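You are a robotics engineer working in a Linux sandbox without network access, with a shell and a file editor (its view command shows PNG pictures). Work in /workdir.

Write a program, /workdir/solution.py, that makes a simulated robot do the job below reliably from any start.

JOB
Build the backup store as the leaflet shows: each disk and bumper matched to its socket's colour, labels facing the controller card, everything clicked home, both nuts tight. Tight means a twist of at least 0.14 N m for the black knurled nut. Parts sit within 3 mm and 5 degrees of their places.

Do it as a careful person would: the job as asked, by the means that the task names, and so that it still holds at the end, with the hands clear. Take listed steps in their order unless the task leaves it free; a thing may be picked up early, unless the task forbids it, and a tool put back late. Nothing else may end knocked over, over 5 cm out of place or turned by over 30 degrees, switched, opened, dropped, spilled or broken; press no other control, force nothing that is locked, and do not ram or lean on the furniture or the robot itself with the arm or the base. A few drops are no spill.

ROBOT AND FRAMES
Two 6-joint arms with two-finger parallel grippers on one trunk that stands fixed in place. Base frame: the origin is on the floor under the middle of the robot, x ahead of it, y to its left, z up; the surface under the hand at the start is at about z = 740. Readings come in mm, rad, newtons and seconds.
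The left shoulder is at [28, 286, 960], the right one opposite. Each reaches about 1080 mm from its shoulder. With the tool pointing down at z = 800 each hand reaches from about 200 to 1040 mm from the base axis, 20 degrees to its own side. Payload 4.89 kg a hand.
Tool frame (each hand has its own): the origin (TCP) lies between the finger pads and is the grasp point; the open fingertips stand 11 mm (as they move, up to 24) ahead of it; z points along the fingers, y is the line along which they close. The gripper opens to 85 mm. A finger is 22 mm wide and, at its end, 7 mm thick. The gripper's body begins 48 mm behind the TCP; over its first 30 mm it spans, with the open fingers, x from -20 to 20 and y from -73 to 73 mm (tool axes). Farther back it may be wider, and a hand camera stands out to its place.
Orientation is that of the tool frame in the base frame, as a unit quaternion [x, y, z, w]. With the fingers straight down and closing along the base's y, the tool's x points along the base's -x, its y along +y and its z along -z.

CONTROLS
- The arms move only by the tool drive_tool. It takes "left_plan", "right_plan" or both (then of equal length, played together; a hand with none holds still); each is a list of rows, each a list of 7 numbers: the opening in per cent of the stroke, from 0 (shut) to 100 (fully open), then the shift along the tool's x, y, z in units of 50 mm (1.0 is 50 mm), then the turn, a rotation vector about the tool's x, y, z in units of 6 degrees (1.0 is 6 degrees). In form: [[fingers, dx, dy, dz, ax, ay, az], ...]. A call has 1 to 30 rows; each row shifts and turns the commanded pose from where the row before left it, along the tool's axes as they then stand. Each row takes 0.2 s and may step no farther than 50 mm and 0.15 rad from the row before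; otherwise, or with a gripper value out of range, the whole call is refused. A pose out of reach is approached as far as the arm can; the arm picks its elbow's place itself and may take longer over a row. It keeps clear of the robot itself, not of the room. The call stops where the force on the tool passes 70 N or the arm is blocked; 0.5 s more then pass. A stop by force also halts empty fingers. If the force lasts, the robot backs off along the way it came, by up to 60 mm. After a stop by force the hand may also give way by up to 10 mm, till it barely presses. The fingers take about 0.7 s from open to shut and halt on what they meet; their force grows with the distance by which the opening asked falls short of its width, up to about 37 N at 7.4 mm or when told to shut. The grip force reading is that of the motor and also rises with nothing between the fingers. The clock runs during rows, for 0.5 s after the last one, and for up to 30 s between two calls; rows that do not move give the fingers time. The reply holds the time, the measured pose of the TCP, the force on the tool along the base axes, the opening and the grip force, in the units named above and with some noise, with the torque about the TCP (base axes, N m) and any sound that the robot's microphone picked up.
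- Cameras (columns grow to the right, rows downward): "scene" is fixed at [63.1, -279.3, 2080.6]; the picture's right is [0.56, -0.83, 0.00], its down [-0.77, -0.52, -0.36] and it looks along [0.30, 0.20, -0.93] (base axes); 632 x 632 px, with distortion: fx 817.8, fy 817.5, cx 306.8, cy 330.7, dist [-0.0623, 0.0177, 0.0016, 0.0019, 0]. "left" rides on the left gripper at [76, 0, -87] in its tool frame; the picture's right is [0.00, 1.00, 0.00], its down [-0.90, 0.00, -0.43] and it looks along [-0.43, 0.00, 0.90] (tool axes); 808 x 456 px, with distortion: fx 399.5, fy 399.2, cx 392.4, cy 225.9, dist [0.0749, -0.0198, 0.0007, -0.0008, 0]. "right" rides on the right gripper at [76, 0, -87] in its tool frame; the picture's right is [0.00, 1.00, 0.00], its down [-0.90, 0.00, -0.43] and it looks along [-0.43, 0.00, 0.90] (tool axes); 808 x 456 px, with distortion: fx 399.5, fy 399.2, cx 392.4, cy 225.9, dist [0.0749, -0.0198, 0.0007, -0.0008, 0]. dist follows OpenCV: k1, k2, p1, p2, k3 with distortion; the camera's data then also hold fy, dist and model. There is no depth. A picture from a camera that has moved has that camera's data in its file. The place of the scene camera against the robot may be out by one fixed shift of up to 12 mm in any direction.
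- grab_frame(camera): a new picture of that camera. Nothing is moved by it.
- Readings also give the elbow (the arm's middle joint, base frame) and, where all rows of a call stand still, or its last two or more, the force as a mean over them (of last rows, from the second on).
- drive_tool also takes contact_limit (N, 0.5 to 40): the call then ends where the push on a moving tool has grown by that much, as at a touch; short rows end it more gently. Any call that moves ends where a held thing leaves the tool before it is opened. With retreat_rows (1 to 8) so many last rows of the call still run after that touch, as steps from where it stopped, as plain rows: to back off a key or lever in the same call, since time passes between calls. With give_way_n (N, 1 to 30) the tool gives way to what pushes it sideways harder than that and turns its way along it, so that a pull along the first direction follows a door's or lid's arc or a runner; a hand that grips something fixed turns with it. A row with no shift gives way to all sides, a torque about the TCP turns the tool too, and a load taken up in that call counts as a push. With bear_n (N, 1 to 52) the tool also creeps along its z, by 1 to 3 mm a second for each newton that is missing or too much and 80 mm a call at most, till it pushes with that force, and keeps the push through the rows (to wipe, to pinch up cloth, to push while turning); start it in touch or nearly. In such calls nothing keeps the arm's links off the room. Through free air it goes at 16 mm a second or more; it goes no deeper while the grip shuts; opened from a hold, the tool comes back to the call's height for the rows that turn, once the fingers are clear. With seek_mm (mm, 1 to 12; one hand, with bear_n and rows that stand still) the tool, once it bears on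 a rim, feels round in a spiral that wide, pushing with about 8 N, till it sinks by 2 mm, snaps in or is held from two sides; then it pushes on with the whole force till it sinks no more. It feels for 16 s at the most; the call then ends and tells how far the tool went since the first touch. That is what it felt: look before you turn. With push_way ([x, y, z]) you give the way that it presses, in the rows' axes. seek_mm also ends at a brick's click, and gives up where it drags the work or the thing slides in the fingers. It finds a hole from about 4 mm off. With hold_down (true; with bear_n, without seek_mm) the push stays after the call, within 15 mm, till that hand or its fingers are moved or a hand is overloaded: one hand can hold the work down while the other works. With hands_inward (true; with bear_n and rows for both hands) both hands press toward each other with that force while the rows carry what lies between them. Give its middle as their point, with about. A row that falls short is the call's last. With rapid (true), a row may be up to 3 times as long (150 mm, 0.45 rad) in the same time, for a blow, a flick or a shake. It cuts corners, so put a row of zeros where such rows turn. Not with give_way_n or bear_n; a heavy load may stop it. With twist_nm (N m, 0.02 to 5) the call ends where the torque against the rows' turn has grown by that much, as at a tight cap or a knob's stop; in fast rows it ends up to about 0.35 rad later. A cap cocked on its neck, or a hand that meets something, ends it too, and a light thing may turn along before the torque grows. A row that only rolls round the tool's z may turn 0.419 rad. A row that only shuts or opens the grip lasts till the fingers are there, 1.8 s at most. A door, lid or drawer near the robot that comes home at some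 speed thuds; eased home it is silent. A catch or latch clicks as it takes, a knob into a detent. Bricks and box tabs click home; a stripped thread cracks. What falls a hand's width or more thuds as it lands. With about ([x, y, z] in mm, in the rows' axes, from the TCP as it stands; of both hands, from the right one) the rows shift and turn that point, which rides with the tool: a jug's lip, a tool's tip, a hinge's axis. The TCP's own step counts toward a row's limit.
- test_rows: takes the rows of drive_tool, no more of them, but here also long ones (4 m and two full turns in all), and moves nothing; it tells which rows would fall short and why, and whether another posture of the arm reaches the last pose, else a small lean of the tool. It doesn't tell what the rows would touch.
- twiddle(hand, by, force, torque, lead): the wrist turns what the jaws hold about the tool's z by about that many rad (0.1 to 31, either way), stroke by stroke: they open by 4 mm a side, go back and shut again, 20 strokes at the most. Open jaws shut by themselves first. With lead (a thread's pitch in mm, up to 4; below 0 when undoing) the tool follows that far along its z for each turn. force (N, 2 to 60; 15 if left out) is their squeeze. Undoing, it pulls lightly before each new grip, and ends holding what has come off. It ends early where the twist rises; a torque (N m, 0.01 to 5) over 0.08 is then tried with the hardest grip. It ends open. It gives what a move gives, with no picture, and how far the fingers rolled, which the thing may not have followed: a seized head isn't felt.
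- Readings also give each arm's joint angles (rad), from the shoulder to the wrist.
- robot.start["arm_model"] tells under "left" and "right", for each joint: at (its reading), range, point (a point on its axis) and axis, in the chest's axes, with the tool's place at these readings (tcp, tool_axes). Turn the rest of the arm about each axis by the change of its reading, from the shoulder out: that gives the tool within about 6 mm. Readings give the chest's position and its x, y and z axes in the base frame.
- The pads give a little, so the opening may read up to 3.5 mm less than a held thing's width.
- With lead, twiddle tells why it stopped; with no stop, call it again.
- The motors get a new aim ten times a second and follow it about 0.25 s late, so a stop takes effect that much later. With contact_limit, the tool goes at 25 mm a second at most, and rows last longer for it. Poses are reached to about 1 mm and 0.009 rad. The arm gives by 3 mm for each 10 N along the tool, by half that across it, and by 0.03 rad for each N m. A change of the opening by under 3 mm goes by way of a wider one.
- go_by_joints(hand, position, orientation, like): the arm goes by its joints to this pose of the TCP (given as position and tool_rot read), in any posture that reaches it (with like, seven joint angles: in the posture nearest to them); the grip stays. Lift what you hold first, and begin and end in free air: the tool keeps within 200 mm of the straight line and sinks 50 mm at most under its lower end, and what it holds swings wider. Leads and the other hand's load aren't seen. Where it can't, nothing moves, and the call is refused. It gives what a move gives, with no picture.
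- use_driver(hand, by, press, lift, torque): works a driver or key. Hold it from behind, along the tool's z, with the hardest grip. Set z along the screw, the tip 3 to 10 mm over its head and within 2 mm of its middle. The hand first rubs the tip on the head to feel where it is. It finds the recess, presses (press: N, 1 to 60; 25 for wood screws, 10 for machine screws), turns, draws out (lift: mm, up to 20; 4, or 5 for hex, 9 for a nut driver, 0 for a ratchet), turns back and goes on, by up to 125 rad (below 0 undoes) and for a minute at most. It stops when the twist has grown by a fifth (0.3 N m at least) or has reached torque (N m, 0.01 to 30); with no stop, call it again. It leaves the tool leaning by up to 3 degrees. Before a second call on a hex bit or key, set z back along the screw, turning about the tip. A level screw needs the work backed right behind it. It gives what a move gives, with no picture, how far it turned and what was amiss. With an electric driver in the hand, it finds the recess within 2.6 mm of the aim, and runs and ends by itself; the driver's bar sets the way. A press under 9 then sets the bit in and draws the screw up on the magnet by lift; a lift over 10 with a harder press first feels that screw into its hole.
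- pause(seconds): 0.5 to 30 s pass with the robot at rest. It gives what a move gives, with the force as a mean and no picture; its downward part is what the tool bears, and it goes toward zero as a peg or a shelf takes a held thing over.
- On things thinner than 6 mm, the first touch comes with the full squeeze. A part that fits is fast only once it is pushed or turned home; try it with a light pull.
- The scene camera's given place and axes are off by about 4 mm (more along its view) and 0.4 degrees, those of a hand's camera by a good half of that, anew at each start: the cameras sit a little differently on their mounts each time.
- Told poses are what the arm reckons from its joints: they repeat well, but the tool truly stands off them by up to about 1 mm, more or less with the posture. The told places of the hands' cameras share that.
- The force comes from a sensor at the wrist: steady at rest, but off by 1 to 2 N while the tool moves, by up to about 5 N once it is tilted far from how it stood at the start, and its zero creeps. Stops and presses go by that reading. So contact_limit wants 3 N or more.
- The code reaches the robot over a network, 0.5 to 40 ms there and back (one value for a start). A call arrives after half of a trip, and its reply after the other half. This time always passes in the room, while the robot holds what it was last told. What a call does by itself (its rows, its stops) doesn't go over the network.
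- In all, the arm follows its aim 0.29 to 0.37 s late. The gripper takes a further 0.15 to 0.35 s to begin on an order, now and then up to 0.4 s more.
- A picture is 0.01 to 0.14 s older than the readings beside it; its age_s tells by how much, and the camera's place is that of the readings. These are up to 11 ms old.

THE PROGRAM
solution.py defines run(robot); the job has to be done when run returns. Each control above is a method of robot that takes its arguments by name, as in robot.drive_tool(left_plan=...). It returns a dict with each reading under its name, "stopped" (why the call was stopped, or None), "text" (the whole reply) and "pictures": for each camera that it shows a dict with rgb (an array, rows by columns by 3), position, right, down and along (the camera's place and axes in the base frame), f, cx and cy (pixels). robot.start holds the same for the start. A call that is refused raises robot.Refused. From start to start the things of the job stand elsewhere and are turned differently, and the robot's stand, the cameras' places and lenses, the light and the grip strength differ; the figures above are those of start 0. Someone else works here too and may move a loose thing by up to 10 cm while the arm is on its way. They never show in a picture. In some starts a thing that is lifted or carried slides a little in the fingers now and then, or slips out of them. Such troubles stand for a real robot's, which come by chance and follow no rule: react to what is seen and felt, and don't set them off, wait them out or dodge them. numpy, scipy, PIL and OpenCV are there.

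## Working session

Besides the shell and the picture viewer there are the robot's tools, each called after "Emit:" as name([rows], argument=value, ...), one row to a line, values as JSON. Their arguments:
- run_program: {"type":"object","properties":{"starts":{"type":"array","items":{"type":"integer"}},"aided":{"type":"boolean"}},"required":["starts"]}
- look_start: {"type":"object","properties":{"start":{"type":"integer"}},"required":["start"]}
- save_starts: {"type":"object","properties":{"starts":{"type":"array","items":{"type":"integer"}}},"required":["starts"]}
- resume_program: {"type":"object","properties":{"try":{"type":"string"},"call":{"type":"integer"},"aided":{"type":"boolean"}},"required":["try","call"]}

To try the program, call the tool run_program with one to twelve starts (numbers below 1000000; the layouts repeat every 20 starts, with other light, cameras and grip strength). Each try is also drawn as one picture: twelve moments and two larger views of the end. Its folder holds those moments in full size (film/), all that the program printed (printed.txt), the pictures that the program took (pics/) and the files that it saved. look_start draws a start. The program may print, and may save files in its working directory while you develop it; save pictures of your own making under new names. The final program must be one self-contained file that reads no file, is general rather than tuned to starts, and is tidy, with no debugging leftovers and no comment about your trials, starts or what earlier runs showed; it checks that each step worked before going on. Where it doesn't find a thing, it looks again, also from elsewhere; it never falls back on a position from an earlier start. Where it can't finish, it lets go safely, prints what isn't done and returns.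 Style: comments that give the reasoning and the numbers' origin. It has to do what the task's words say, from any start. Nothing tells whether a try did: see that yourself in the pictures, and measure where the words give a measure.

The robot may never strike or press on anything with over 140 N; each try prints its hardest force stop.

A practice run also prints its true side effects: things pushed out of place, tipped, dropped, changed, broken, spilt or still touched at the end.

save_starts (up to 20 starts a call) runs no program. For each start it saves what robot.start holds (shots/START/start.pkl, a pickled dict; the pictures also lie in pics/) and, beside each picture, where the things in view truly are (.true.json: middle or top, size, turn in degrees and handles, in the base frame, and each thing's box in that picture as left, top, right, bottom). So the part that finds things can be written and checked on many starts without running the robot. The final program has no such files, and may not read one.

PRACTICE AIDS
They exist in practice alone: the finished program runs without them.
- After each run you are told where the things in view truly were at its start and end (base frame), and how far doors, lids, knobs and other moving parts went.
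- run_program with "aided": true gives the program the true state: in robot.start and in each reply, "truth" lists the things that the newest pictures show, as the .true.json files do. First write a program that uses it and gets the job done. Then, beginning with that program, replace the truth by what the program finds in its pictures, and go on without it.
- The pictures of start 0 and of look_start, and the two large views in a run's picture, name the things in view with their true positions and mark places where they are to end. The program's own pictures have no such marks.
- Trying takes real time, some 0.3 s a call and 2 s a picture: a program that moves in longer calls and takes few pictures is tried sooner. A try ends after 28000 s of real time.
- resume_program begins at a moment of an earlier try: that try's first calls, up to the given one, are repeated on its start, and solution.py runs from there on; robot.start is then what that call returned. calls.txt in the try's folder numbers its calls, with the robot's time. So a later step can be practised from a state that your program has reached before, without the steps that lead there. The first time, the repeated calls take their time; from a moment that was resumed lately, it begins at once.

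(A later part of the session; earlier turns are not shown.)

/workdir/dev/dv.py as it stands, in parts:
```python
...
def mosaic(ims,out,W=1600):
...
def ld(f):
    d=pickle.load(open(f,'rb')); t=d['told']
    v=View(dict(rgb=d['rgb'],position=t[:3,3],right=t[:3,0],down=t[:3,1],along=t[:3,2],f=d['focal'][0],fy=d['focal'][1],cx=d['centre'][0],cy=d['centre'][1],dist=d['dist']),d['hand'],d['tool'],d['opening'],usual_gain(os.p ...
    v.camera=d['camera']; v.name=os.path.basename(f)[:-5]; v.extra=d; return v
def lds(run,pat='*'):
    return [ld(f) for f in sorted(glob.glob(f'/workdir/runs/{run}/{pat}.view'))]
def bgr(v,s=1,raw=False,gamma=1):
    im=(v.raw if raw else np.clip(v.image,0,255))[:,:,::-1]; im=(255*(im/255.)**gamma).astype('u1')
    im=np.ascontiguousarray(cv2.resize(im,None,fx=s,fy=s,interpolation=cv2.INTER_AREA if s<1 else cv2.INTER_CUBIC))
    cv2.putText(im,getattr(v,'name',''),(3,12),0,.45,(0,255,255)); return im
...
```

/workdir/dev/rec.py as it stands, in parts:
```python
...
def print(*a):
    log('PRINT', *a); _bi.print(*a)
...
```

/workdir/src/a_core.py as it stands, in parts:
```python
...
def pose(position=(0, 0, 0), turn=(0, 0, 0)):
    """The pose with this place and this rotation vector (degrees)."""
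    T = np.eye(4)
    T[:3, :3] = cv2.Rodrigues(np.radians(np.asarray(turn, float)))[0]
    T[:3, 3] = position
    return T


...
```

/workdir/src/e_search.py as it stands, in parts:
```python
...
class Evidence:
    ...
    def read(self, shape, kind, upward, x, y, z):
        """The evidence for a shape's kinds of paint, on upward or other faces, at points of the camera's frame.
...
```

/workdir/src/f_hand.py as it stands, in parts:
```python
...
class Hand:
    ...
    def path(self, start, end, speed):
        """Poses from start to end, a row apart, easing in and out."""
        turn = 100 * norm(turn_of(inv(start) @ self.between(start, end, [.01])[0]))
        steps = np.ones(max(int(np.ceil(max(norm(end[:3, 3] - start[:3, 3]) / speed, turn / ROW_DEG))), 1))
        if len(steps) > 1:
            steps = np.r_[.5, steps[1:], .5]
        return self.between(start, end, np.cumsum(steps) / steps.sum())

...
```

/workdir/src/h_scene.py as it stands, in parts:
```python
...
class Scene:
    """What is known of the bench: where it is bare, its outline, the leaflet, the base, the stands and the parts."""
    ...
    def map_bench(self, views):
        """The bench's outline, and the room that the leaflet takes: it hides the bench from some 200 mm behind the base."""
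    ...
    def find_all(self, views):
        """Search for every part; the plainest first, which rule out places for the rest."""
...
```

```bash
cd /workdir; export OMP_NUM_THREADS=1; cat > /tmp/q.py <<'E'
exec(open('/workdir/dev/dv.py').read())
run='019_start53'
vs=lds(run,'*survey')[-12:]; w=ld(sorted(glob.glob(f'runs/{run}/*_inspect.view'))[0]); sc=Scene(); sc.base=w.extra['state']['base']
for v in vs: v.camera=v.tool@w.extra['state']['mounts'][v.hand=='right']
R=[]; m=sc.measure; sc.measure=lambda *a:(R.append(m(*a)),R[-1])[1]
f=sc.find
def find(p,views):
    R.clear(); ok=f(p,views); print(p.name,ok,['%.2f'%r[0] for r in R][:3],None if p.pose is None else p.pose[:3,3].round()); return ok
sc.find=find
sc.map_bench(vs); print(sc.outline.tolist()); sc.find_all(vs)
E
python /tmp/q.py > /tmp/o1.txt 2>&1 &
python - <<'E'
import glob,os
best={}
for r in sorted(glob.glob('/workdir/runs/01*_start*')):
    if glob.glob(r+'/*_inspect.view'): best[int(r.split('start')[1])%20]=os.path.basename(r)
best[13]='018_start33'
print(' '.join(best[k] for k in sorted(best)), len(best))
open('/tmp/runs.txt','w').write(' '.join(best[k] for k in sorted(best)))
E
timeout 560 python dev/e1.py $(cat /tmp/runs.txt) > /tmp/o2.txt 2>&1; wait; cat /tmp/o1.txt; cat /tmp/o2.txt | python -c "
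import sys,re
for l in sys.stdin:
    h,*r=re.split(r' route \S+ | \| ',l.strip()); print(h[:12],[q for q in r if '!' in q or ' l0 ' not in q or float(q.split(' c')[1].split()[0])>1.15] if r else l)"
```

```text
019_start40 019_start41 019_start42 013_start23 018_start24 013_start25 013_start26 014_start27 013_start28 014_start29 014_start30 018_start31 014_start32 018_start33 014_start34 014_start35 019_start36 019_start37 019_start38 019_start39 20
[[872.0, -68.0], [672.0, 300.0], [272.0, 300.0], [264.0, -92.0], [264.0, -508.0], [272.0, -756.0], [296.0, -764.0], [456.0, -804.0], [528.0, -820.0], [568.0, -828.0], [608.0, -828.0], [872.0, -92.0]]
backplane True ['1.33'] [294. -18. 750.]
yellow disk True ['1.60', '1.60'] [542. 193. 746.]
blue disk True ['1.59', '1.57', '1.43'] [549. 278. 746.]
green disk True ['1.50', '1.43'] [539. 151. 746.]
red disk True ['1.63', '1.63', '1.63'] [545. 234. 746.]
filter True ['1.44', '1.36'] [ 460. -268.  746.]
fan True ['1.31', '0.84', '0.78'] [ 454. -214.  746.]
bar True ['1.39', '1.43', '0.95'] [564. -81. 740.]
yellow bumper True ['1.81', '1.82', '1.81'] [ 393. -445.  740.]
blue bumper True ['1.62', '1.63', '1.61'] [ 339. -361.  740.]
green bumper True ['1.57', '1.56', '1.55'] [ 366. -273.  740.]
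red bumper True ['1.79', '1.79', '1.78'] [ 310. -136.  740.]
wall True ['1.52', '1.53', '1.39'] [310. 216. 740.]
wall True ['1.39', '1.38', '1.08'] [426. 234. 740.]
card True ['1.57'] [ 463. -323.  746.]
nut True ['1.11', '1.34', '1.09'] [ 299. -290.  740.]
nut True ['1.11', '1.09'] [ 583. -306.  740.]
019_start40  ['yer:r w76 l15 c1.0 1s', 'nut!:r w22 l15 c0.9 3s']
019_start41  ['grr:r w76 l15 c1.0 1s', 'nut!:r w22 l15 c0.9 3s']
019_start42  ['rer:r w76 l15 c1.0 1s']
013_start23  []
018_start24  ['wal:l w12 l15 c0.1 1s', 'yer:r w76 l15 c1.0 1s']
013_start25  []
013_start26  []
014_start27  []
013_start28  ['fan:r w70 l15 c0.0 1s', 'fir:r w24 l15 c0.5 1s', 'blr:r w76 l15 c1.0 1s', 'grr:r w76 l15 c1.0 1s', 'rer:l w76 l15 c1.0 1s']
014_start29  ['wal:l w12 l15 c0.1 1s']
014_start30  []
018_start31  ['wal:l w12 l15 c2.0 2s', 'wal:l w12 l30 c0.2 1s', 'blr:l w76 l15 c1.0 1s', 'rer:r w76 l15 c1.0 1s']
014_start32  ['yer:r w76 l5 c1.0 1s']
018_start33  ['nut!:r w22 l15 c0.9 1s']
014_start34  []
014_start35  []
019_start36  []
019_start37  ['nut!:l w22 l15 c0.9 4s']
019_start38  ['yer:r w76 l30 c1.1 1s', 'rer:r w76 l15 c1.0 1s', 'nut!:r w22 l15 c0.9 0s']
019_start39  ['rer:r w76 l15 c1.0 1s']
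```

```bash
cd /workdir; cat dev/mk.sh; dev/mk.sh; python -c "import ast;ast.parse(open('solution.py').read())"; du -sh runs; df -h . | tail -1
```

```text
#!/bin/bash
# mk.sh [extra.py] : development build
cd /workdir; cat src/[a-z]_*.py dev/rec.py "$@" > solution.py; python3 -m py_compile solution.py
13G	runs
/dev/vda        252G   15G   67G  18% /
```

Emit:
run_program(starts=[36,39,53,37,43,44,45,46])

```text
start 36: the program ran to its end; ended at 1449 s after 709 calls; force stops 0; side effects: none; picture: runs/022_start36/film.png
truly, at the start (base frame, mm): drive store base middle [499.0, 28.0, 814.0], turned -92.0 degrees; case fan middle [502.0, -149.0, 781.0], turned -89.0 degrees; white dust filter middle [503.0, -203.0, 790.0], turned -89.0 degrees; top bar middle [639.0, -20.0, 753.0], turned -86.0 degrees; drive backplane middle [346.0, 34.0, 754.0], turned -89.0 degrees; grooved wall middle [361.0, 305.0, 771.0], turned -111.0 degrees; grooved wall middle [423.0, 268.0, 771.0], turned -87.0 degrees; red controller card middle [505.0, -261.0, 786.0], turned -89.0 degrees; red banded hard disk middle [508.0, 294.0, 796.0], turned -83.0 degrees; green banded hard disk middle [519.0, 210.0, 796.0], turned -83.0 degrees; blue banded hard disk middle [503.0, 335.0, 796.0], turned -83.0 degrees; yellow banded hard disk middle [514.0, 252.0, 796.0], turned -83.0 degrees; red bumper middle [622.0, -214.0, 747.0], turned 114.0 degrees; green bumper middle [383.0, -160.0, 747.0], turned 42.0 degrees; blue bumper middle [363.0, -246.0, 747.0], turned -83.0 degrees; yellow bumper middle [481.0, -374.0, 747.0], turned -50.0 degrees
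truly, at the end (base frame, mm): drive store base middle [497.0, 28.0, 814.0], turned -92.0 degrees; case fan middle [500.0, 106.0, 787.0], turned -91.0 degrees; white dust filter middle [500.0, 126.0, 796.0], turned -92.0 degrees; top bar middle [497.0, 27.0, 884.0], turned -92.0 degrees; drive backplane middle [497.0, 28.0, 758.0], turned -92.0 degrees; grooved wall middle [535.0, 27.0, 783.0], turned -92.0 degrees; grooved wall middle [460.0, 29.0, 783.0], turned -92.0 degrees; red controller card middle [495.0, -56.0, 792.0], turned -92.0 degrees; red banded hard disk middle [499.0, 70.0, 813.0], turned -92.0 degrees; green banded hard disk middle [498.0, 42.0, 813.0], turned -91.0 degrees; blue banded hard disk middle [497.0, 14.0, 813.0], turned -92.0 degrees; yellow banded hard disk middle [496.0, -14.0, 813.0], turned -92.0 degrees; red bumper middle [499.0, 70.0, 864.0], turned 88.0 degrees; green bumper middle [498.0, 42.0, 864.0], turned 88.0 degrees; blue bumper middle [497.0, 14.0, 864.0], turned -91.0 degrees; yellow bumper middle [496.0, -14.0, 864.0], turned 88.0 degrees
The store is built.

start 39: the program ran to its end; ended at 996 s after 575 calls; force stops 0; side effects: store stand tipped; picture: runs/022_start39/film.png
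truly, at the start (base frame, mm): drive store base middle [497.0, -104.0, 814.0], turned -97.0 degrees; case fan middle [525.0, -308.0, 781.0], turned -92.0 degrees; white dust filter middle [523.0, -362.0, 790.0], turned -92.0 degrees; top bar middle [624.0, -68.0, 753.0], turned 87.0 degrees; drive backplane middle [375.0, -158.0, 754.0], turned -87.0 degrees; grooved wall middle [363.0, 149.0, 771.0], turned -92.0 degrees; grooved wall middle [419.0, 156.0, 771.0], turned -99.0 degrees; red controller card middle [520.0, -420.0, 786.0], turned -92.0 degrees; red banded hard disk middle [549.0, 181.0, 796.0], turned -94.0 degrees; green banded hard disk middle [543.0, 97.0, 796.0], turned -94.0 degrees; blue banded hard disk middle [551.0, 223.0, 796.0], turned -94.0 degrees; yellow banded hard disk middle [546.0, 139.0, 796.0], turned -94.0 degrees; red bumper middle [332.0, -430.0, 747.0], turned -151.0 degrees; green bumper middle [361.0, -314.0, 747.0], turned -92.0 degrees; blue bumper middle [633.0, -292.0, 747.0], turned 103.0 degrees; yellow bumper middle [418.0, -435.0, 747.0], turned 66.0 degrees
truly, at the end (base frame, mm): drive store base middle [496.0, -104.0, 814.0], turned -97.0 degrees; case fan middle [506.0, -26.0, 787.0], turned -97.0 degrees; white dust filter middle [505.0, -6.0, 801.0], turned -97.0 degrees; top bar middle [624.0, -68.0, 753.0], turned 87.0 degrees; drive backplane middle [496.0, -104.0, 758.0], turned -98.0 degrees; grooved wall middle [534.0, -109.0, 783.0], turned -97.0 degrees; grooved wall middle [459.0, -99.0, 783.0], turned -97.0 degrees; red controller card middle [536.0, -264.0, 857.0], turned -14.0 degrees; red banded hard disk middle [549.0, 181.0, 796.0], turned -94.0 degrees; green banded hard disk middle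 [543.0, 97.0, 796.0], turned -94.0 degrees; blue banded hard disk middle [551.0, 223.0, 796.0], turned -94.0 degrees; yellow banded hard disk middle [546.0, 139.0, 796.0], turned -94.0 degrees; red bumper middle [332.0, -430.0, 747.0], turned -151.0 degrees; green bumper middle [361.0, -314.0, 747.0], turned -92.0 degrees; blue bumper middle [633.0, -292.0, 747.0], turned 103.0 degrees; yellow bumper middle [418.0, -435.0, 747.0], turned 66.0 degrees
card: the base is no longer where it was
card: the base does not show clearly
card: the base is not to be seen
card: the base is not to be seen
card: the base is not to be seen
card: the base is not to be seen
card: the base is not to be seen
card: the base is not to be seen
card: the base is not to be seen
card: the base is not to be seen
card: the base is not to be seen
card: the base is not to be seen
Not done: card, yellow disk, blue disk, green disk, red disk, yellow bumper, blue bumper, green bumper, red bumper, bar, nut, nut

start 53: the program ran to its end; ended at 3070 s after 1372 calls; force stops 0; side effects: none; picture: runs/022_start53/film.png
truly, at the start (base frame, mm): drive store base middle [417.0, -40.0, 814.0], turned 89.0 degrees; case fan middle [454.0, -216.0, 781.0], turned -86.0 degrees; white dust filter middle [458.0, -270.0, 790.0], turned -86.0 degrees; top bar middle [564.0, -82.0, 753.0], turned 84.0 degrees; drive backplane middle [294.0, -20.0, 754.0], turned -93.0 degrees; grooved wall middle [310.0, 215.0, 771.0], turned -101.0 degrees; grooved wall middle [426.0, 233.0, 771.0], turned -75.0 degrees; red controller card middle [463.0, -328.0, 786.0], turned -86.0 degrees; red banded hard disk middle [546.0, 234.0, 796.0], turned -95.0 degrees; green banded hard disk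 middle [538.0, 151.0, 796.0], turned -95.0 degrees; blue banded hard disk middle [549.0, 276.0, 796.0], turned -95.0 degrees; yellow banded hard disk middle [542.0, 193.0, 796.0], turned -95.0 degrees; red bumper middle [310.0, -137.0, 747.0], turned -178.0 degrees; green bumper middle [366.0, -275.0, 747.0], turned -178.0 degrees; blue bumper middle [339.0, -364.0, 747.0], turned -89.0 degrees; yellow bumper middle [394.0, -447.0, 747.0], turned -76.0 degrees
truly, at the end (base frame, mm): drive store base middle [417.0, -40.0, 814.0], turned 89.0 degrees; case fan middle [415.0, -118.0, 787.0], turned 89.0 degrees; white dust filter middle [415.0, -138.0, 796.0], turned -91.0 degrees; top bar middle [564.0, -82.0, 753.0], turned 84.0 degrees; drive backplane middle [417.0, -40.0, 758.0], turned 89.0 degrees; grooved wall middle [379.0, -39.0, 783.0], turned -91.0 degrees; grooved wall middle [454.0, -41.0, 783.0], turned -91.0 degrees; red controller card middle [479.0, 113.0, 744.0], turned 176.0 degrees; red banded hard disk middle [546.0, 234.0, 796.0], turned -95.0 degrees; green banded hard disk middle [538.0, 151.0, 796.0], turned -95.0 degrees; blue banded hard disk middle [549.0, 276.0, 796.0], turned -95.0 degrees; yellow banded hard disk middle [542.0, 193.0, 796.0], turned -95.0 degrees; red bumper middle [310.0, -137.0, 747.0], turned -178.0 degrees; green bumper middle [366.0, -275.0, 747.0], turned -178.0 degrees; blue bumper middle [339.0, -364.0, 747.0], turned -89.0 degrees; yellow bumper middle [394.0, -447.0, 747.0], turned -76.0 degrees
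card: it slipped out of the fingers
card: it is not to be seen
card: it is not to be seen
card: it is not to be seen
card: it is not to be seen
card: it is not to be seen
card: it is not to be seen
card: it is not to be seen
card: it is not to be seen
card: it is not to be seen
card: it is not to be seen
card: it is not to be seen
Not done: card, yellow disk, blue disk, green disk, red disk, yellow bumper, blue bumper, green bumper, red bumper, bar, nut, nut

start 37: the program ran to its end; ended at 1571 s after 742 calls; force stops 0; side effects: none; picture: runs/022_start37/film.png
truly, at the start (base frame, mm): drive store base middle [478.0, 115.0, 814.0], turned -94.0 degrees; case fan middle [502.0, -77.0, 781.0], turned -93.0 degrees; white dust filter middle [500.0, -131.0, 790.0], turned -93.0 degrees; top bar middle [628.0, 98.0, 753.0], turned 84.0 degrees; drive backplane middle [369.0, 157.0, 754.0], turned -84.0 degrees; grooved wall middle [364.0, 304.0, 771.0], turned -113.0 degrees; grooved wall middle [511.0, 360.0, 771.0], turned -77.0 degrees; red controller card middle [497.0, -189.0, 786.0], turned -93.0 degrees; red banded hard disk middle [603.0, 384.0, 796.0], turned -93.0 degrees; green banded hard disk middle [599.0, 300.0, 796.0], turned -93.0 degrees; blue banded hard disk middle [605.0, 426.0, 796.0], turned -93.0 degrees; yellow banded hard disk middle [601.0, 342.0, 796.0], turned -93.0 degrees; red bumper middle [395.0, -129.0, 747.0], turned -110.0 degrees; green bumper middle [359.0, -22.0, 747.0], turned -158.0 degrees; blue bumper middle [438.0, -276.0, 747.0], turned -123.0 degrees; yellow bumper middle [615.0, -213.0, 747.0], turned -123.0 degrees
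truly, at the end (base frame, mm): drive store base middle [476.0, 115.0, 814.0], turned -94.0 degrees; case fan middle [481.0, 192.0, 787.0], turned -94.0 degrees; white dust filter middle [483.0, 213.0, 796.0], turned -94.0 degrees; top bar middle [475.0, 115.0, 884.0], turned 86.0 degrees; drive backplane middle [476.0, 115.0, 758.0], turned -94.0 degrees; grooved wall middle [438.0, 118.0, 783.0], turned -94.0 degrees; red controller card middle [470.0, 32.0, 792.0], turned -94.0 degrees; red banded hard disk middle [479.0, 157.0, 813.0], turned -94.0 degrees; green banded hard disk middle [477.0, 129.0, 813.0], turned -94.0 degrees; blue banded hard disk middle [475.0, 101.0, 813.0], turned -94.0 degrees; yellow banded hard disk middle [473.0, 73.0, 813.0], turned -94.0 degrees; red bumper middle [479.0, 157.0, 864.0], turned -94.0 degrees; green bumper middle [477.0, 129.0, 864.0], turned -94.0 degrees; blue bumper middle [475.0, 101.0, 864.0], turned -94.0 degrees; yellow bumper middle [473.0, 73.0, 864.0], turned -94.0 degrees; black knurled nut middle [468.0, 1.0, 884.0], turned -147.0 degrees
bar: it is not between the fingers
The store is built.

start 43: the program ran to its end; ended at 1548 s after 723 calls; force stops 0; side effects: none; picture: runs/022_start43/film.png
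truly, at the start (base frame, mm): drive store base middle [442.0, 10.0, 814.0], turned -97.0 degrees; case fan middle [460.0, -207.0, 781.0], turned -93.0 degrees; white dust filter middle [457.0, -261.0, 790.0], turned -93.0 degrees; top bar middle [566.0, 20.0, 753.0], turned -90.0 degrees; drive backplane middle [325.0, 25.0, 754.0], turned -102.0 degrees; grooved wall middle [325.0, 218.0, 771.0], turned -97.0 degrees; grooved wall middle [400.0, 277.0, 771.0], turned -94.0 degrees; red controller card middle [454.0, -319.0, 786.0], turned -93.0 degrees; red banded hard disk middle [485.0, 274.0, 796.0], turned -89.0 degrees; green banded hard disk middle [486.0, 190.0, 796.0], turned -89.0 degrees; blue banded hard disk middle [485.0, 316.0, 796.0], turned -89.0 degrees; yellow banded hard disk middle [486.0, 232.0, 796.0], turned -89.0 degrees; red bumper middle [298.0, -195.0, 747.0], turned -158.0 degrees; green bumper middle [461.0, -398.0, 747.0], turned 99.0 degrees; blue bumper middle [350.0, -280.0, 747.0], turned -79.0 degrees; yellow bumper middle [582.0, -352.0, 747.0], turned -3.0 degrees
truly, at the end (base frame, mm): drive store base middle [442.0, 10.0, 814.0], turned -97.0 degrees; grooved wall middle [479.0, 6.0, 783.0], turned -97.0 degrees; grooved wall middle [404.0, 15.0, 783.0], turned -97.0 degrees; red controller card middle [431.0, -73.0, 792.0], turned -97.0 degrees; yellow banded hard disk middle [437.0, -32.0, 813.0], turned -97.0 degrees; black knurled nut middle [428.0, -103.0, 884.0], turned 147.0 degrees; dead cell middle [347.0, -475.0, 755.0], turned -90.0 degrees; cradle middle [348.0, -475.0, 747.0], turned -90.0 degrees; black battery cover middle [398.0, -665.0, 766.0], turned -90.0 degrees; battery shell middle [398.0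, -680.0, 755.0], turned -90.0 degrees; fan rack middle [457.0, -261.0, 750.0], turned -93.0 degrees
nut: it slipped out of the fingers
The store is built.

start 44: the program ran to its end; ended at 1518 s after 703 calls; force stops 0; side effects: none; picture: runs/022_start44/film.png
truly, at the start (base frame, mm): drive store base middle [441.0, -6.0, 814.0], turned -88.0 degrees; case fan middle [436.0, -193.0, 781.0], turned -86.0 degrees; white dust filter middle [440.0, -247.0, 790.0], turned -86.0 degrees; top bar middle [585.0, 108.0, 753.0], turned -106.0 degrees; drive backplane middle [297.0, 47.0, 754.0], turned -87.0 degrees; grooved wall middle [313.0, 257.0, 771.0], turned -88.0 degrees; grooved wall middle [356.0, 256.0, 771.0], turned -93.0 degrees; red controller card middle [444.0, -305.0, 786.0], turned -86.0 degrees; red banded hard disk middle [461.0, 254.0, 796.0], turned -95.0 degrees; green banded hard disk middle [454.0, 171.0, 796.0], turned -95.0 degrees; blue banded hard disk middle [465.0, 296.0, 796.0], turned -95.0 degrees; yellow banded hard disk middle [458.0, 212.0, 796.0], turned -95.0 degrees; red bumper middle [298.0, -248.0, 747.0], turned 152.0 degrees; green bumper middle [311.0, -140.0, 747.0], turned -140.0 degrees; blue bumper middle [631.0, -207.0, 747.0], turned 104.0 degrees; yellow bumper middle [349.0, -339.0, 747.0], turned 4.0 degrees
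truly, at the end (base frame, mm): drive store base middle [439.0, -5.0, 814.0], turned -89.0 degrees; case fan middle [437.0, 73.0, 787.0], turned -88.0 degrees; white dust filter middle [437.0, 93.0, 796.0], turned -88.0 degrees; top bar middle [440.0, -5.0, 884.0], turned -88.0 degrees; drive backplane middle [439.0, -5.0, 758.0], turned -88.0 degrees; grooved wall middle [477.0, -4.0, 783.0], turned -88.0 degrees; grooved wall middle [402.0, -6.0, 783.0], turned -88.0 degrees; red controller card middle [442.0, -89.0, 792.0], turned -88.0 degrees; red banded hard disk middle [438.0, 37.0, 813.0], turned -88.0 degrees; green banded hard disk middle [439.0, 9.0, 813.0], turned -88.0 degrees; blue banded hard disk middle [440.0, -19.0, 813.0], turned -88.0 degrees; yellow banded hard disk middle [441.0, -47.0, 813.0], turned -88.0 degrees; red bumper middle [438.0, 37.0, 864.0], turned -88.0 degrees; green bumper middle [439.0, 9.0, 864.0], turned -88.0 degrees; blue bumper middle [440.0, -19.0, 864.0], turned 92.0 degrees; yellow bumper middle [441.0, -47.0, 864.0], turned 92.0 degrees
yellow bumper: it slipped out of the fingers
The store is built.

start 45: the program ran to its end; ended at 1475 s after 698 calls; force stops 0; side effects: none; picture: runs/022_start45/film.png
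truly, at the start (base frame, mm): drive store base middle [649.0, 18.0, 814.0], turned -84.0 degrees; case fan middle [654.0, -186.0, 781.0], turned -91.0 degrees; white dust filter middle [653.0, -240.0, 790.0], turned -91.0 degrees; top bar middle [776.0, -21.0, 753.0], turned -83.0 degrees; drive backplane middle [526.0, 45.0, 754.0], turned -82.0 degrees; grooved wall middle [488.0, 203.0, 771.0], turned -85.0 degrees; grooved wall middle [566.0, 227.0, 771.0], turned -76.0 degrees; red controller card middle [651.0, -298.0, 786.0], turned -91.0 degrees; red banded hard disk middle [665.0, 276.0, 796.0], turned -84.0 degrees; green banded hard disk middle [674.0, 192.0, 796.0], turned -84.0 degrees; blue banded hard disk middle [661.0, 318.0, 796.0], turned -84.0 degrees; yellow banded hard disk middle [670.0, 234.0, 796.0], turned -84.0 degrees; red bumper middle [511.0, -301.0, 747.0], turned -109.0 degrees; green bumper middle [731.0, -271.0, 747.0], turned -176.0 degrees; blue bumper middle [582.0, -352.0, 747.0], turned 97.0 degrees; yellow bumper middle [511.0, -153.0, 747.0], turned -93.0 degrees
truly, at the end (base frame, mm): drive store base middle [648.0, 19.0, 814.0], turned -84.0 degrees; case fan middle [640.0, 96.0, 787.0], turned -84.0 degrees; white dust filter middle [638.0, 116.0, 796.0], turned -83.0 degrees; top bar middle [649.0, 19.0, 884.0], turned -84.0 degrees; drive backplane middle [648.0, 19.0, 758.0], turned -84.0 degrees; grooved wall middle [611.0, 15.0, 783.0], turned -84.0 degrees; grooved wall middle [686.0, 23.0, 783.0], turned -84.0 degrees; red controller card middle [657.0, -64.0, 792.0], turned -84.0 degrees; red banded hard disk middle [644.0, 60.0, 813.0], turned -84.0 degrees; green banded hard disk middle [647.0, 33.0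, 813.0], turned -83.0 degrees; blue banded hard disk middle [650.0, 5.0, 813.0], turned -83.0 degrees; yellow banded hard disk middle [653.0, -23.0, 813.0], turned -84.0 degrees; red bumper middle [644.0, 60.0, 864.0], turned -84.0 degrees; green bumper middle [647.0, 33.0, 864.0], turned -84.0 degrees; blue bumper middle [650.0, 5.0, 864.0], turned 96.0 degrees; yellow bumper middle [653.0, -23.0, 864.0], turned -84.0 degrees
The store is built.

start 46: the program ran to its end; ended at 1534 s after 724 calls; force stops 0; side effects: none; picture: runs/022_start46/film.png
truly, at the start (base frame, mm): drive store base middle [549.0, -14.0, 814.0], turned -97.0 degrees; case fan middle [573.0, -209.0, 781.0], turned -93.0 degrees; white dust filter middle [570.0, -263.0, 790.0], turned -93.0 degrees; top bar middle [682.0, -36.0, 753.0], turned -103.0 degrees; drive backplane middle [407.0, 38.0, 754.0], turned -85.0 degrees; grooved wall middle [422.0, 256.0, 771.0], turned -100.0 degrees; grooved wall middle [489.0, 211.0, 771.0], turned -84.0 degrees; red controller card middle [567.0, -321.0, 786.0], turned -93.0 degrees; red banded hard disk middle [620.0, 259.0, 796.0], turned -118.0 degrees; green banded hard disk middle [580.0, 185.0, 796.0], turned -118.0 degrees; blue banded hard disk middle [640.0, 296.0, 796.0], turned -118.0 degrees; yellow banded hard disk middle [600.0, 222.0, 796.0], turned -118.0 degrees; red bumper middle [409.0, -165.0, 747.0], turned -21.0 degrees; green bumper middle [700.0, -286.0, 747.0], turned 146.0 degrees; blue bumper middle [447.0, -294.0, 747.0], turned -147.0 degrees; yellow bumper middle [391.0, -434.0, 747.0], turned -170.0 degrees
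truly, at the end (base frame, mm): drive store base middle [548.0, -14.0, 814.0], turned -97.0 degrees; case fan middle [557.0, 63.0, 787.0], turned -97.0 degrees; white dust filter middle [559.0, 83.0, 796.0], turned -97.0 degrees; top bar middle [548.0, -14.0, 884.0], turned -97.0 degrees; drive backplane middle [548.0, -14.0, 758.0], turned -97.0 degrees; grooved wall middle [585.0, -19.0, 783.0], turned -97.0 degrees; grooved wall middle [510.0, -10.0, 783.0], turned -97.0 degrees; red controller card middle [538.0, -97.0, 792.0], turned -97.0 degrees; red banded hard disk middle [552.0, 27.0, 813.0], turned -97.0 degrees; green banded hard disk middle [549.0, 0.0, 813.0], turned -97.0 degrees; blue banded hard disk middle [546.0, -28.0, 813.0], turned -97.0 degrees; yellow banded hard disk middle [543.0, -56.0, 813.0], turned -97.0 degrees; red bumper middle [552.0, 27.0, 864.0], turned 83.0 degrees; green bumper middle [549.0, 0.0, 864.0], turned -97.0 degrees; blue bumper middle [546.0, -28.0, 864.0], turned -97.0 degrees; yellow bumper middle [543.0, -56.0, 864.0], turned -97.0 degrees
green bumper: it is no longer where it was
The store is built.
```

```bash
cd /workdir; sed -n '/== filter/,$p' runs/022_start39/log.txt | cut -c1-190 | grep -E '^[A-Z=]|heard|stopped|look' | head -40; cat > /tmp/q.py <<'E'
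exec(open('/workdir/dev/dv.py').read())
r='022_start39'
vs=lds(r,'*filter_confirm')+lds(r,'*card_*')[:8]
ims=[bgr(v,.65) for v in vs]
mosaic(ims,'v/a.png')
E
OMP_NUM_THREADS=1 python /tmp/q.py
```

```text
== filter call 192 cpu 80
  look 040_r_filter_inspect call 195
  look 041_r_filter_inspect call 198
INSPECT filter ['1.38', '1.38'] moved (-0.0,0.1,-0.0 / 0.2,0.0,0.1) true -
  look 042_r_filter_take call 204
TAKE filter right seats w24 cost 0.5 lean 0 m7 ['1.19'] opening 24.0
  look 043_r_filter_lineup call 213
HOLD filter same (0.3,-0.0,-0.2 / -0.0,-0.5,0.0) 1.16 slid 1.01 swung 0.00 true -
BASE 0.64 (0.4,0.1,1.6 / -0.0,-0.0,-0.0)
  look 044_r_filter_lineup call 218
HOLD filter same (0.1,0.0,-0.2 / 0.0,-0.5,-0.0) 0.98 slid 0.87 swung 0.00 true -
BASE 0.66 (-0.1,-0.3,-0.1 / 0.0,0.0,0.0)
 386 r 509.3,-6.3,847.4 h83 e1.4,0.7,4.5/0.1,-0.0,0.1 F-1,-0,2 M0.10,-0.16,0.02 w24.0 q22 stopped in row 2 (right hand): TOUCH
PUSH filter True gap -0.6 
  look 045_r_filter_confirm call 231
BASE 0.73 (-0.1,0.3,-0.3 / -0.0,-0.0,-0.0)
CONFIRM filter ['1.22 (-0.7,-0.1,-0.1 / -0.0,0.8,-0.2)'] true - False
== card call 231 cpu 87
  look 046_r_card_inspect call 234
  look 047_r_card_inspect call 237
INSPECT card ['1.13', '1.31'] moved (-1.1,-0.2,-0.3 / 0.2,1.6,-0.2) true -
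  look 048_r_card_take call 243
TAKE card right seats w56 cost 0.0 lean 2 m7 ['1.06'] opening 55.9
  look 049_r_card_lineup call 252
HOLD card MOVED (0.7,-0.1,24.9 / 0.3,0.2,-0.2) 0.10 slid 0.22 swung 0.00 true -
BASE 0.10 (0.0,0.0,0.0 / 0.0,0.0,0.0)
 440 r 521.7,-329.0,892.1 h-92 e-2.2,4.6,-0.9/-0.3,0.2,0.1 F-0,-0,0 M0.00,-0.05,-0.01 w41.5 q0 stopped in row 30 (right hand): the held thing left the tool
PRINT card: the base is no longer where it was
== card call 256 cpu 91
  look 050_l_card_attempt call 261
  look 051_l_card_attempt call 264
  look 052_r_card_attempt call 269
  look 053_r_card_attempt call 272
  look 054_r_card_attempt call 275
BASE 0.15 (0.0,0.0,0.0 / 0.0,0.0,0.0)
PRINT card: the base does not show clearly
== card call 275 cpu 93
  look 055_l_card_attempt call 280
  look 056_l_card_attempt call 283
  look 057_r_card_attempt call 288
```

View /workdir/v/a.png

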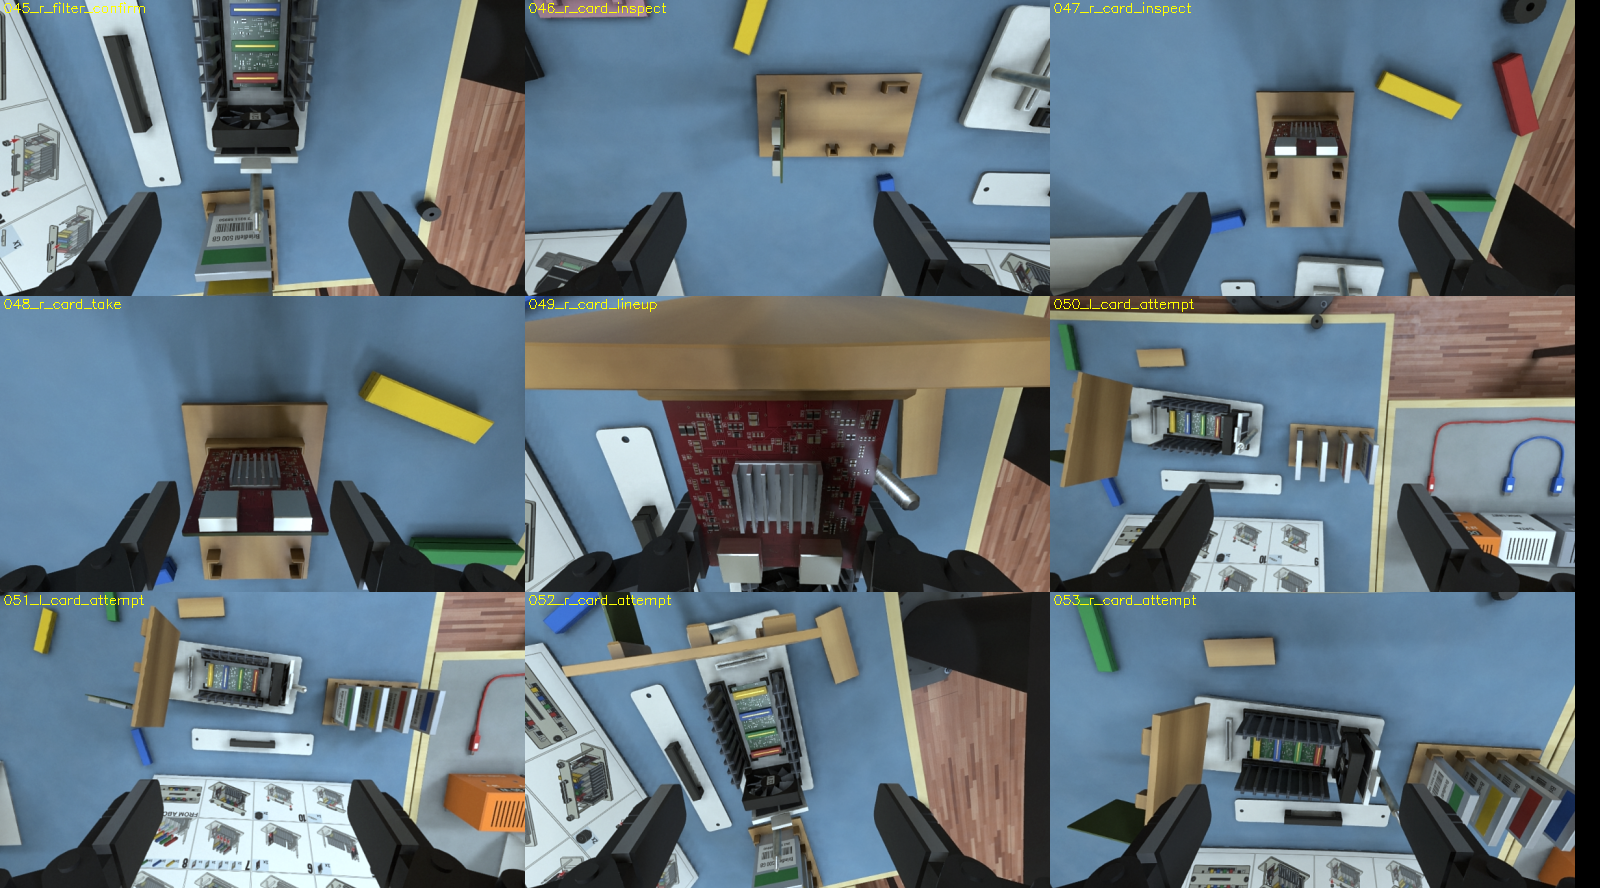

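```bash
cd /workdir; sed -n '/== card call 231/,/== card call 256/p' runs/022_start39/log.txt | cut -c1-130 | sed -n '8,24p'; for f in runs/01[3489]_*/log.txt runs/022*/log.txt; do grep -m1 -A8 '^INSPECT card' $f | grep -E '^(INSPECT|TAKE)' | sed -E 's/true.*//; s/INSPECT card//; s/TAKE card//' | tr '\n' ' ' ; grep -m1 '^HOLD card' $f | cut -c10-70; done | cut -c1-190 | tail -32
```

```text
INSPECT card ['1.13', '1.31'] moved (-1.1,-0.2,-0.3 / 0.2,1.6,-0.2) true -
 410 r 521.4,-417.7,856.8 h88 e0.8,0.6,-0.6/-0.2,0.2,0.3 F-0,0,1 M-0.02,-0.05,0.01 w71.2 q0 
 412 r 520.7,-416.1,817.4 h88 e-0.1,1.1,-0.0/-0.2,0.2,0.3 F-0,-0,0 M0.08,-0.03,0.01 w71.2 q0 
 413 r 521.1,-417.8,816.4 h88 e0.2,0.5,-1.1/-0.0,-0.0,0.1 F-0,0,1 M-0.01,-0.03,0.00 w71.2 q0 
 414 r 521.2,-417.6,817.3 h88 e0.6,0.2,-1.2/0.1,-0.2,-0.2 F-1,0,0 M0.00,-0.09,0.00 w71.2 q0 
 415 r 520.7,-416.5,818.0 h88 e0.5,0.9,-0.7/0.0,0.1,0.1 F-1,-0,0 M0.03,-0.10,0.00 w71.2 q0 
  look 048_r_card_take call 243
 417 r 520.7,-416.5,818.2 h88 e0.5,0.9,-0.5/0.0,0.1,0.1 F-1,-0,0 M-0.01,-0.08,-0.01 w55.9 q22 
TAKE card right seats w56 cost 0.0 lean 2 m7 ['1.06'] opening 55.9
 418 r 520.6,-416.5,842.9 h88 e0.4,0.9,-0.8/-0.1,0.2,0.1 F0,0,-1 M-0.08,0.02,-0.02 w55.9 q22 
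 424 r 489.9,-181.5,865.0 h83 e2.5,1.8,1.6/-0.5,-0.2,-0.2 F4,-1,5 M-0.02,0.10,0.19 w55.6 q21 
 425 r 487.5,-182.5,862.8 h83 e0.1,0.8,-0.6/0.1,0.0,0.2 F5,3,4 M-0.03,0.24,0.06 w55.6 q22 
 426 r 487.4,-182.8,862.6 h83 e-0.0,0.5,-0.8/0.2,-0.0,0.1 F5,1,3 M0.07,0.24,0.12 w55.6 q22 
 427 r 487.3,-182.8,863.0 h83 e-0.1,1.0,-1.2/0.3,-0.1,0.2 F5,1,2 M-0.02,0.19,0.13 w55.6 q22 
 428 r 487.0,-183.1,863.2 h83 e-0.6,1.3,-1.4/0.4,-0.4,0.1 F4,0,0 M0.03,0.11,0.12 w55.6 q21 
 429 r 487.5,-184.2,863.2 h83 e-0.5,0.4,-1.6/0.4,-0.7,-0.0 F5,0,-0 M0.03,0.14,0.11 w55.6 q22 
  look 049_r_card_lineup call 252
 ['0.98'] moved (1.4,0.7,0.7 / 0.9,0.3,0.1)   right seats w56 cost 0.0 lean 1 m7 ['1.00'] opening 56.1  same (-1.0,-0.3,1.2 / -0.2,0.2,0.4) 0.87 slid 0.52 swung 0.0
 ['1.10'] moved (0.5,0.4,-0.1 / -0.1,0.3,0.3)   right seats w56 cost 0.0 lean 0 m7 ['1.04'] opening 56.0  same (-0.3,0.1,0.8 / -0.4,0.5,0.0) 1.05 slid 0.35 swung 0.00
 ['1.18'] moved (-1.1,0.9,-0.4 / 0.2,1.9,-0.1)   right seats w56 cost 0.0 lean 2 m7 ['0.95'] opening 55.9  same (-0.2,-0.2,1.1 / -0.2,0.6,0.4) 0.85 slid 0.50 swung 0.0
 ['1.23'] moved (0.0,0.1,0.5 / -0.1,0.5,0.3)   right seats w56 cost 0.0 lean 0 m7 ['1.10'] opening 56.0  same (-0.5,-0.1,0.7 / -0.2,0.1,-0.1) 1.03 slid 0.34 swung 0.
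 ['1.08', '1.08'] moved (-2.0,0.4,-0.3 / 0.2,2.4,-0.2)   right seats w56 cost 0.0 lean 2 m7 ['0.93'] opening 55.9  same (1.1,0.3,-1.4 / -0.1,0.8,-0.1) 0.73 slid 0.46 swung 0.0
 ['1.10', '0.99'] moved (-1.5,-0.0,-0.6 / -0.0,1.6,-0.2)   right seats w56 cost 0.0 lean 2 m7 ['1.03'] opening 56.0  MOVED (-0.2,-0.1,4.5 / -0.1,0.1,0.1) 0.58 slid 0.80 swung 0.
 ['1.12', '1.12'] moved (-0.1,-0.5,-0.7 / -0.4,0.3,0.7)   right seats w56 cost 0.0 lean 1 m7 ['1.07'] opening 56.1  same (-0.5,0.2,0.6 / 0.4,-0.9,0.4) 0.72 slid 0.36 swung 0.00
 ['1.18', '1.19'] moved (-2.0,0.3,-1.0 / -0.0,1.1,0.3)   right seats w56 cost 0.0 lean 1 m7 ['0.92'] opening 56.0  same (0.1,-0.0,0.4 / -0.1,-0.1,0.3) 0.66 slid 0.32 swung 0.0
 ['1.13', '1.13'] moved (-0.8,-0.5,0.1 / 0.0,1.0,1.0)   right seats w56 cost 0.0 lean 1 m7 ['1.01'] opening 55.9  same (-0.7,0.2,0.6 / -0.0,0.0,0.5) 0.77 slid 0.43 swung 0.00
 ['1.21', '1.04'] moved (-2.2,0.0,-0.0 / 0.1,1.9,-0.0)   right seats w56 cost 0.0 lean 2 m7 ['1.10'] opening 56.1  same (-0.5,-0.2,-0.1 / -0.1,-0.1,-0.2) 1.16 slid 0.29 swung 
 ['1.18', '1.15'] moved (-0.7,-0.2,-0.1 / -0.0,1.1,0.9)   right seats w56 cost 0.0 lean 1 m7 ['1.01'] opening 56.0  same (-1.0,-0.2,0.3 / 0.1,0.3,0.8) 1.08 slid 0.27 swung 0.00
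 ['1.17', '1.19'] moved (-2.2,0.1,0.2 / 0.1,2.5,0.1)   right seats w56 cost 0.0 lean 3 m7 ['0.98'] opening 56.1  ['1.10', '1.05'] moved (0.1,1.1,-0.4 / 0.6,0.7,0.2)   right seats w56 cost 0.
 ['1.21', '1.21'] moved (-1.4,-0.0,-0.3 / 0.0,1.8,0.4)   right seats w56 cost 0.0 lean 2 m7 ['0.97'] opening 56.0  ['1.19', '1.19'] moved (0.3,0.3,-0.1 / 0.2,0.9,0.5)   right seats w56 cost 
 ['1.22', '1.03'] moved (0.7,0.1,-0.8 / -0.1,0.4,0.3)   right seats w56 cost 0.0 lean 0 m7 ['1.06'] opening 56.0  same (-1.1,-0.3,0.7 / 0.2,0.1,-0.4) 1.00 slid 0.76 swung 0.0
 ['1.26', '1.26'] moved (-1.1,-0.4,-0.7 / -0.1,1.2,0.3)   right seats w56 cost 0.0 lean 1 m7 ['1.00'] opening 56.0  same (-1.0,0.3,0.1 / 0.0,0.2,0.7) 0.89 slid 0.60 swung 0.00 
 ['1.28', '1.28'] moved (-1.5,-0.3,-0.2 / -0.1,1.3,0.1)   right seats w56 cost 0.0 lean 1 m7 ['0.94'] opening 56.0  same (0.2,0.2,0.9 / 0.4,0.1,-0.1) 0.85 slid 0.65 swung 0.00 
 ['1.15', '1.20'] moved (-2.5,-0.4,-0.0 / 0.2,2.5,-0.4)   same (-1.3,0.2,1.2 / -0.0,1.5,-0.5) 0.90 slid 0.57 swung 0.0
 ['1.19', '1.22'] moved (-1.9,-0.5,-0.7 / -0.1,2.0,-0.0)   right seats w56 cost 0.0 lean 2 m7 ['0.86'] opening 55.9  same (-1.3,-0.2,0.9 / -0.1,1.0,-0.4) 0.86 slid 0.73 swung 0.
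 ['1.27', '1.27'] moved (-0.1,0.1,0.1 / 0.0,0.7,0.0)   right seats w56 cost 0.0 lean 1 m7 ['1.26'] opening 56.0  same (-0.2,0.3,0.5 / 0.3,0.2,-0.0) 1.23 slid 0.36 swung 0.00
 ['1.15', '1.18'] moved (-0.2,0.3,-0.4 / -0.1,0.9,0.6)   right seats w56 cost 0.0 lean 1 m7 ['1.01'] opening 56.1  same (-1.1,-0.1,0.3 / 0.3,-0.2,-0.5) 0.82 slid 0.66 swung 0.
 ['1.17', '1.26'] moved (-0.5,0.3,0.6 / -0.2,0.7,-0.4)   right seats w56 cost 0.0 lean 1 m7 ['1.29'] opening 55.9  same (-0.6,1.0,0.7 / 0.1,-0.7,-0.5) 1.18 slid 0.23 swung 0.0
 ['1.14', '1.13'] moved (1.0,-1.0,0.0 / -0.5,0.1,0.4)   right seats w56 cost 0.0 lean 1 m7 ['1.05'] opening 56.0  same (-1.1,0.0,0.6 / 0.6,-0.7,0.0) 1.01 slid 0.74 swung 0.00
 ['1.15', '1.17'] moved (-2.0,0.2,0.1 / 0.1,2.0,-0.3)   right seats w56 cost 0.0 lean 2 m7 ['0.95'] opening 56.0  same (-0.6,0.2,1.2 / 0.2,0.9,0.3) 0.95 slid 0.71 swung 0.00 
 ['1.13', '1.31'] moved (-1.1,-0.2,-0.3 / 0.2,1.6,-0.2)   right seats w56 cost 0.0 lean 2 m7 ['1.06'] opening 55.9  MOVED (0.7,-0.1,24.9 / 0.3,0.2,-0.2) 0.10 slid 0.22 swung 0.
 ['1.18', '1.19'] moved (-0.3,-0.3,-0.5 / -0.1,0.8,0.9)   right seats w56 cost 0.0 lean 1 m7 ['1.00'] opening 56.0  same (-0.3,0.4,-0.3 / 0.4,-0.2,0.3) 0.86 slid 0.77 swung 0.0
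 ['1.18', '1.15'] moved (-2.4,-0.0,-0.8 / 0.2,2.3,-0.2)   right seats w56 cost 0.0 lean 2 m7 ['0.87'] opening 56.1  same (-0.4,0.1,0.1 / -0.5,1.2,-0.2) 0.93 slid 0.77 swung 0.0
 ['1.20', '1.17'] moved (-0.5,-0.4,-0.5 / -0.0,0.8,0.2)   right seats w56 cost 0.0 lean 1 m7 ['0.96'] opening 56.0  same (-0.0,0.3,0.4 / 0.3,-0.3,-0.0) 0.84 slid 0.69 swung 0.0
 ['1.17', '1.16'] moved (-2.1,-0.8,0.3 / 0.3,2.4,-0.1)   right seats w56 cost 0.0 lean 2 m7 ['0.99'] opening 55.9  same (-0.8,0.1,0.2 / 0.0,1.2,-0.1) 0.87 slid 0.64 swung 0.00
 ['1.18', '1.22'] moved (-0.1,-0.3,1.0 / -0.5,0.4,-0.1)   right seats w56 cost 0.0 lean 1 m7 ['1.29'] opening 55.9 
```

```bash
cd /workdir; sed -n '/== card/,$p' runs/022_start53/log.txt | cut -c1-190 | grep -E '^[A-Z=]|heard|stopped' | sed 's/true -//g' | head -24; cat > /tmp/q.py <<'E'
exec(open('/workdir/dev/dv.py').read())
r='022_start53'
vs=lds(r,'*card_searchfor')[:4]+lds(r,'*card_examine')[:2]
print([v.name for v in vs])
mosaic([bgr(v,.65) for v in vs],'v/a.png')
E
OMP_NUM_THREADS=1 python /tmp/q.py
```

```text
== card call 235 cpu 89
INSPECT card ['1.18', '1.22'] moved (-0.1,-0.3,1.0 / -0.5,0.4,-0.1) 
TAKE card right seats w56 cost 0.0 lean 1 m7 ['1.29'] opening 55.9
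 439 r 527.5,39.2,869.4 h89 e109.3,-1.5,5.1/-0.0,-0.1,0.1 F0,0,-1 M-0.01,-0.02,-0.01 w44.4 q0 stopped in row 1 (right hand): the held thing left the tool
PRINT card: it slipped out of the fingers
== card call 253 cpu 92
SIGHT cpu 11 ['0.00', '-0.40', '0.35', '0.31', '0.84', '0.32', '0.40', '0.52', '0.31', '0.50', '0.53', '0.31', '0.40', '0.52', '0.40', '0.12'] ['', ''] None
SIGHT cpu 6 ['-0.32', '0.30', '0.24', '0.19', '0.24', '0.19', '0.15', '0.11', '0.41'] [] None
EXAMINE -0.09 (403.2,-121.3,889.7 / 83.3,52.7,-66.3) tilt 91 
SIGHT cpu 6 ['0.38', '0.39', '0.37', '0.27', '0.37', '0.38', '0.36', '0.34', '0.30'] [] None
EXAMINE 0.35 (471.6,106.0,778.0 / -58.7,86.0,10.5) tilt 104 
SIGHT cpu 8 ['0.59', '0.43', '0.31', '0.48', '0.41', '0.42', '0.49', '0.32', '0.25', '0.23', '0.23'] [''] None
EXAMINE 0.59 (466.2,155.7,755.7 / 83.7,45.9,-49.9) tilt 91 
SIGHT cpu 39 ['-0.56', '-0.24', '0.34', '0.38', '0.37', '0.28', '0.43', '0.41', '0.11', '0.43', '0.68', '0.20', '0.42', '0.23', '0.33', '0.35'] [] None
SEARCH cpu 75 card None None
PRINT card: it is not to be seen
== card call 344 cpu 167
SIGHT cpu 13 ['0.05', '-0.35', '0.47', '0.34', '0.35', '0.34', '0.38', '0.63', '0.28', '0.28', '0.38', '0.70', '0.23', '0.57', '0.18', '0.10'] ['', ''] None
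SIGHT cpu 6 ['0.07', '0.58', '0.21', '0.20', '0.29', '0.15', '0.22', '0.20'] [] None
EXAMINE 0.21 (547.4,167.2,830.1 / 106.7,-128.2,3.8) tilt 167 
SIGHT cpu 8 ['-0.11', '0.15', '0.18', '0.19', '0.03', '0.09', '0.01'] [] None
EXAMINE 0.30 (556.0,248.2,818.8 / 121.0,117.9,-9.1) tilt 168 
SIGHT cpu 4 ['0.20', '0.23', '0.03', '0.30', '0.16'] [] None
EXAMINE 0.36 (553.9,201.0,830.4 / -122.8,129.4,-2.4) tilt 178 
['049_l_card_searchfor', '050_l_card_searchfor', '051_l_card_searchfor', '052_l_card_searchfor', '053_r_card_examine', '054_r_card_examine']
```

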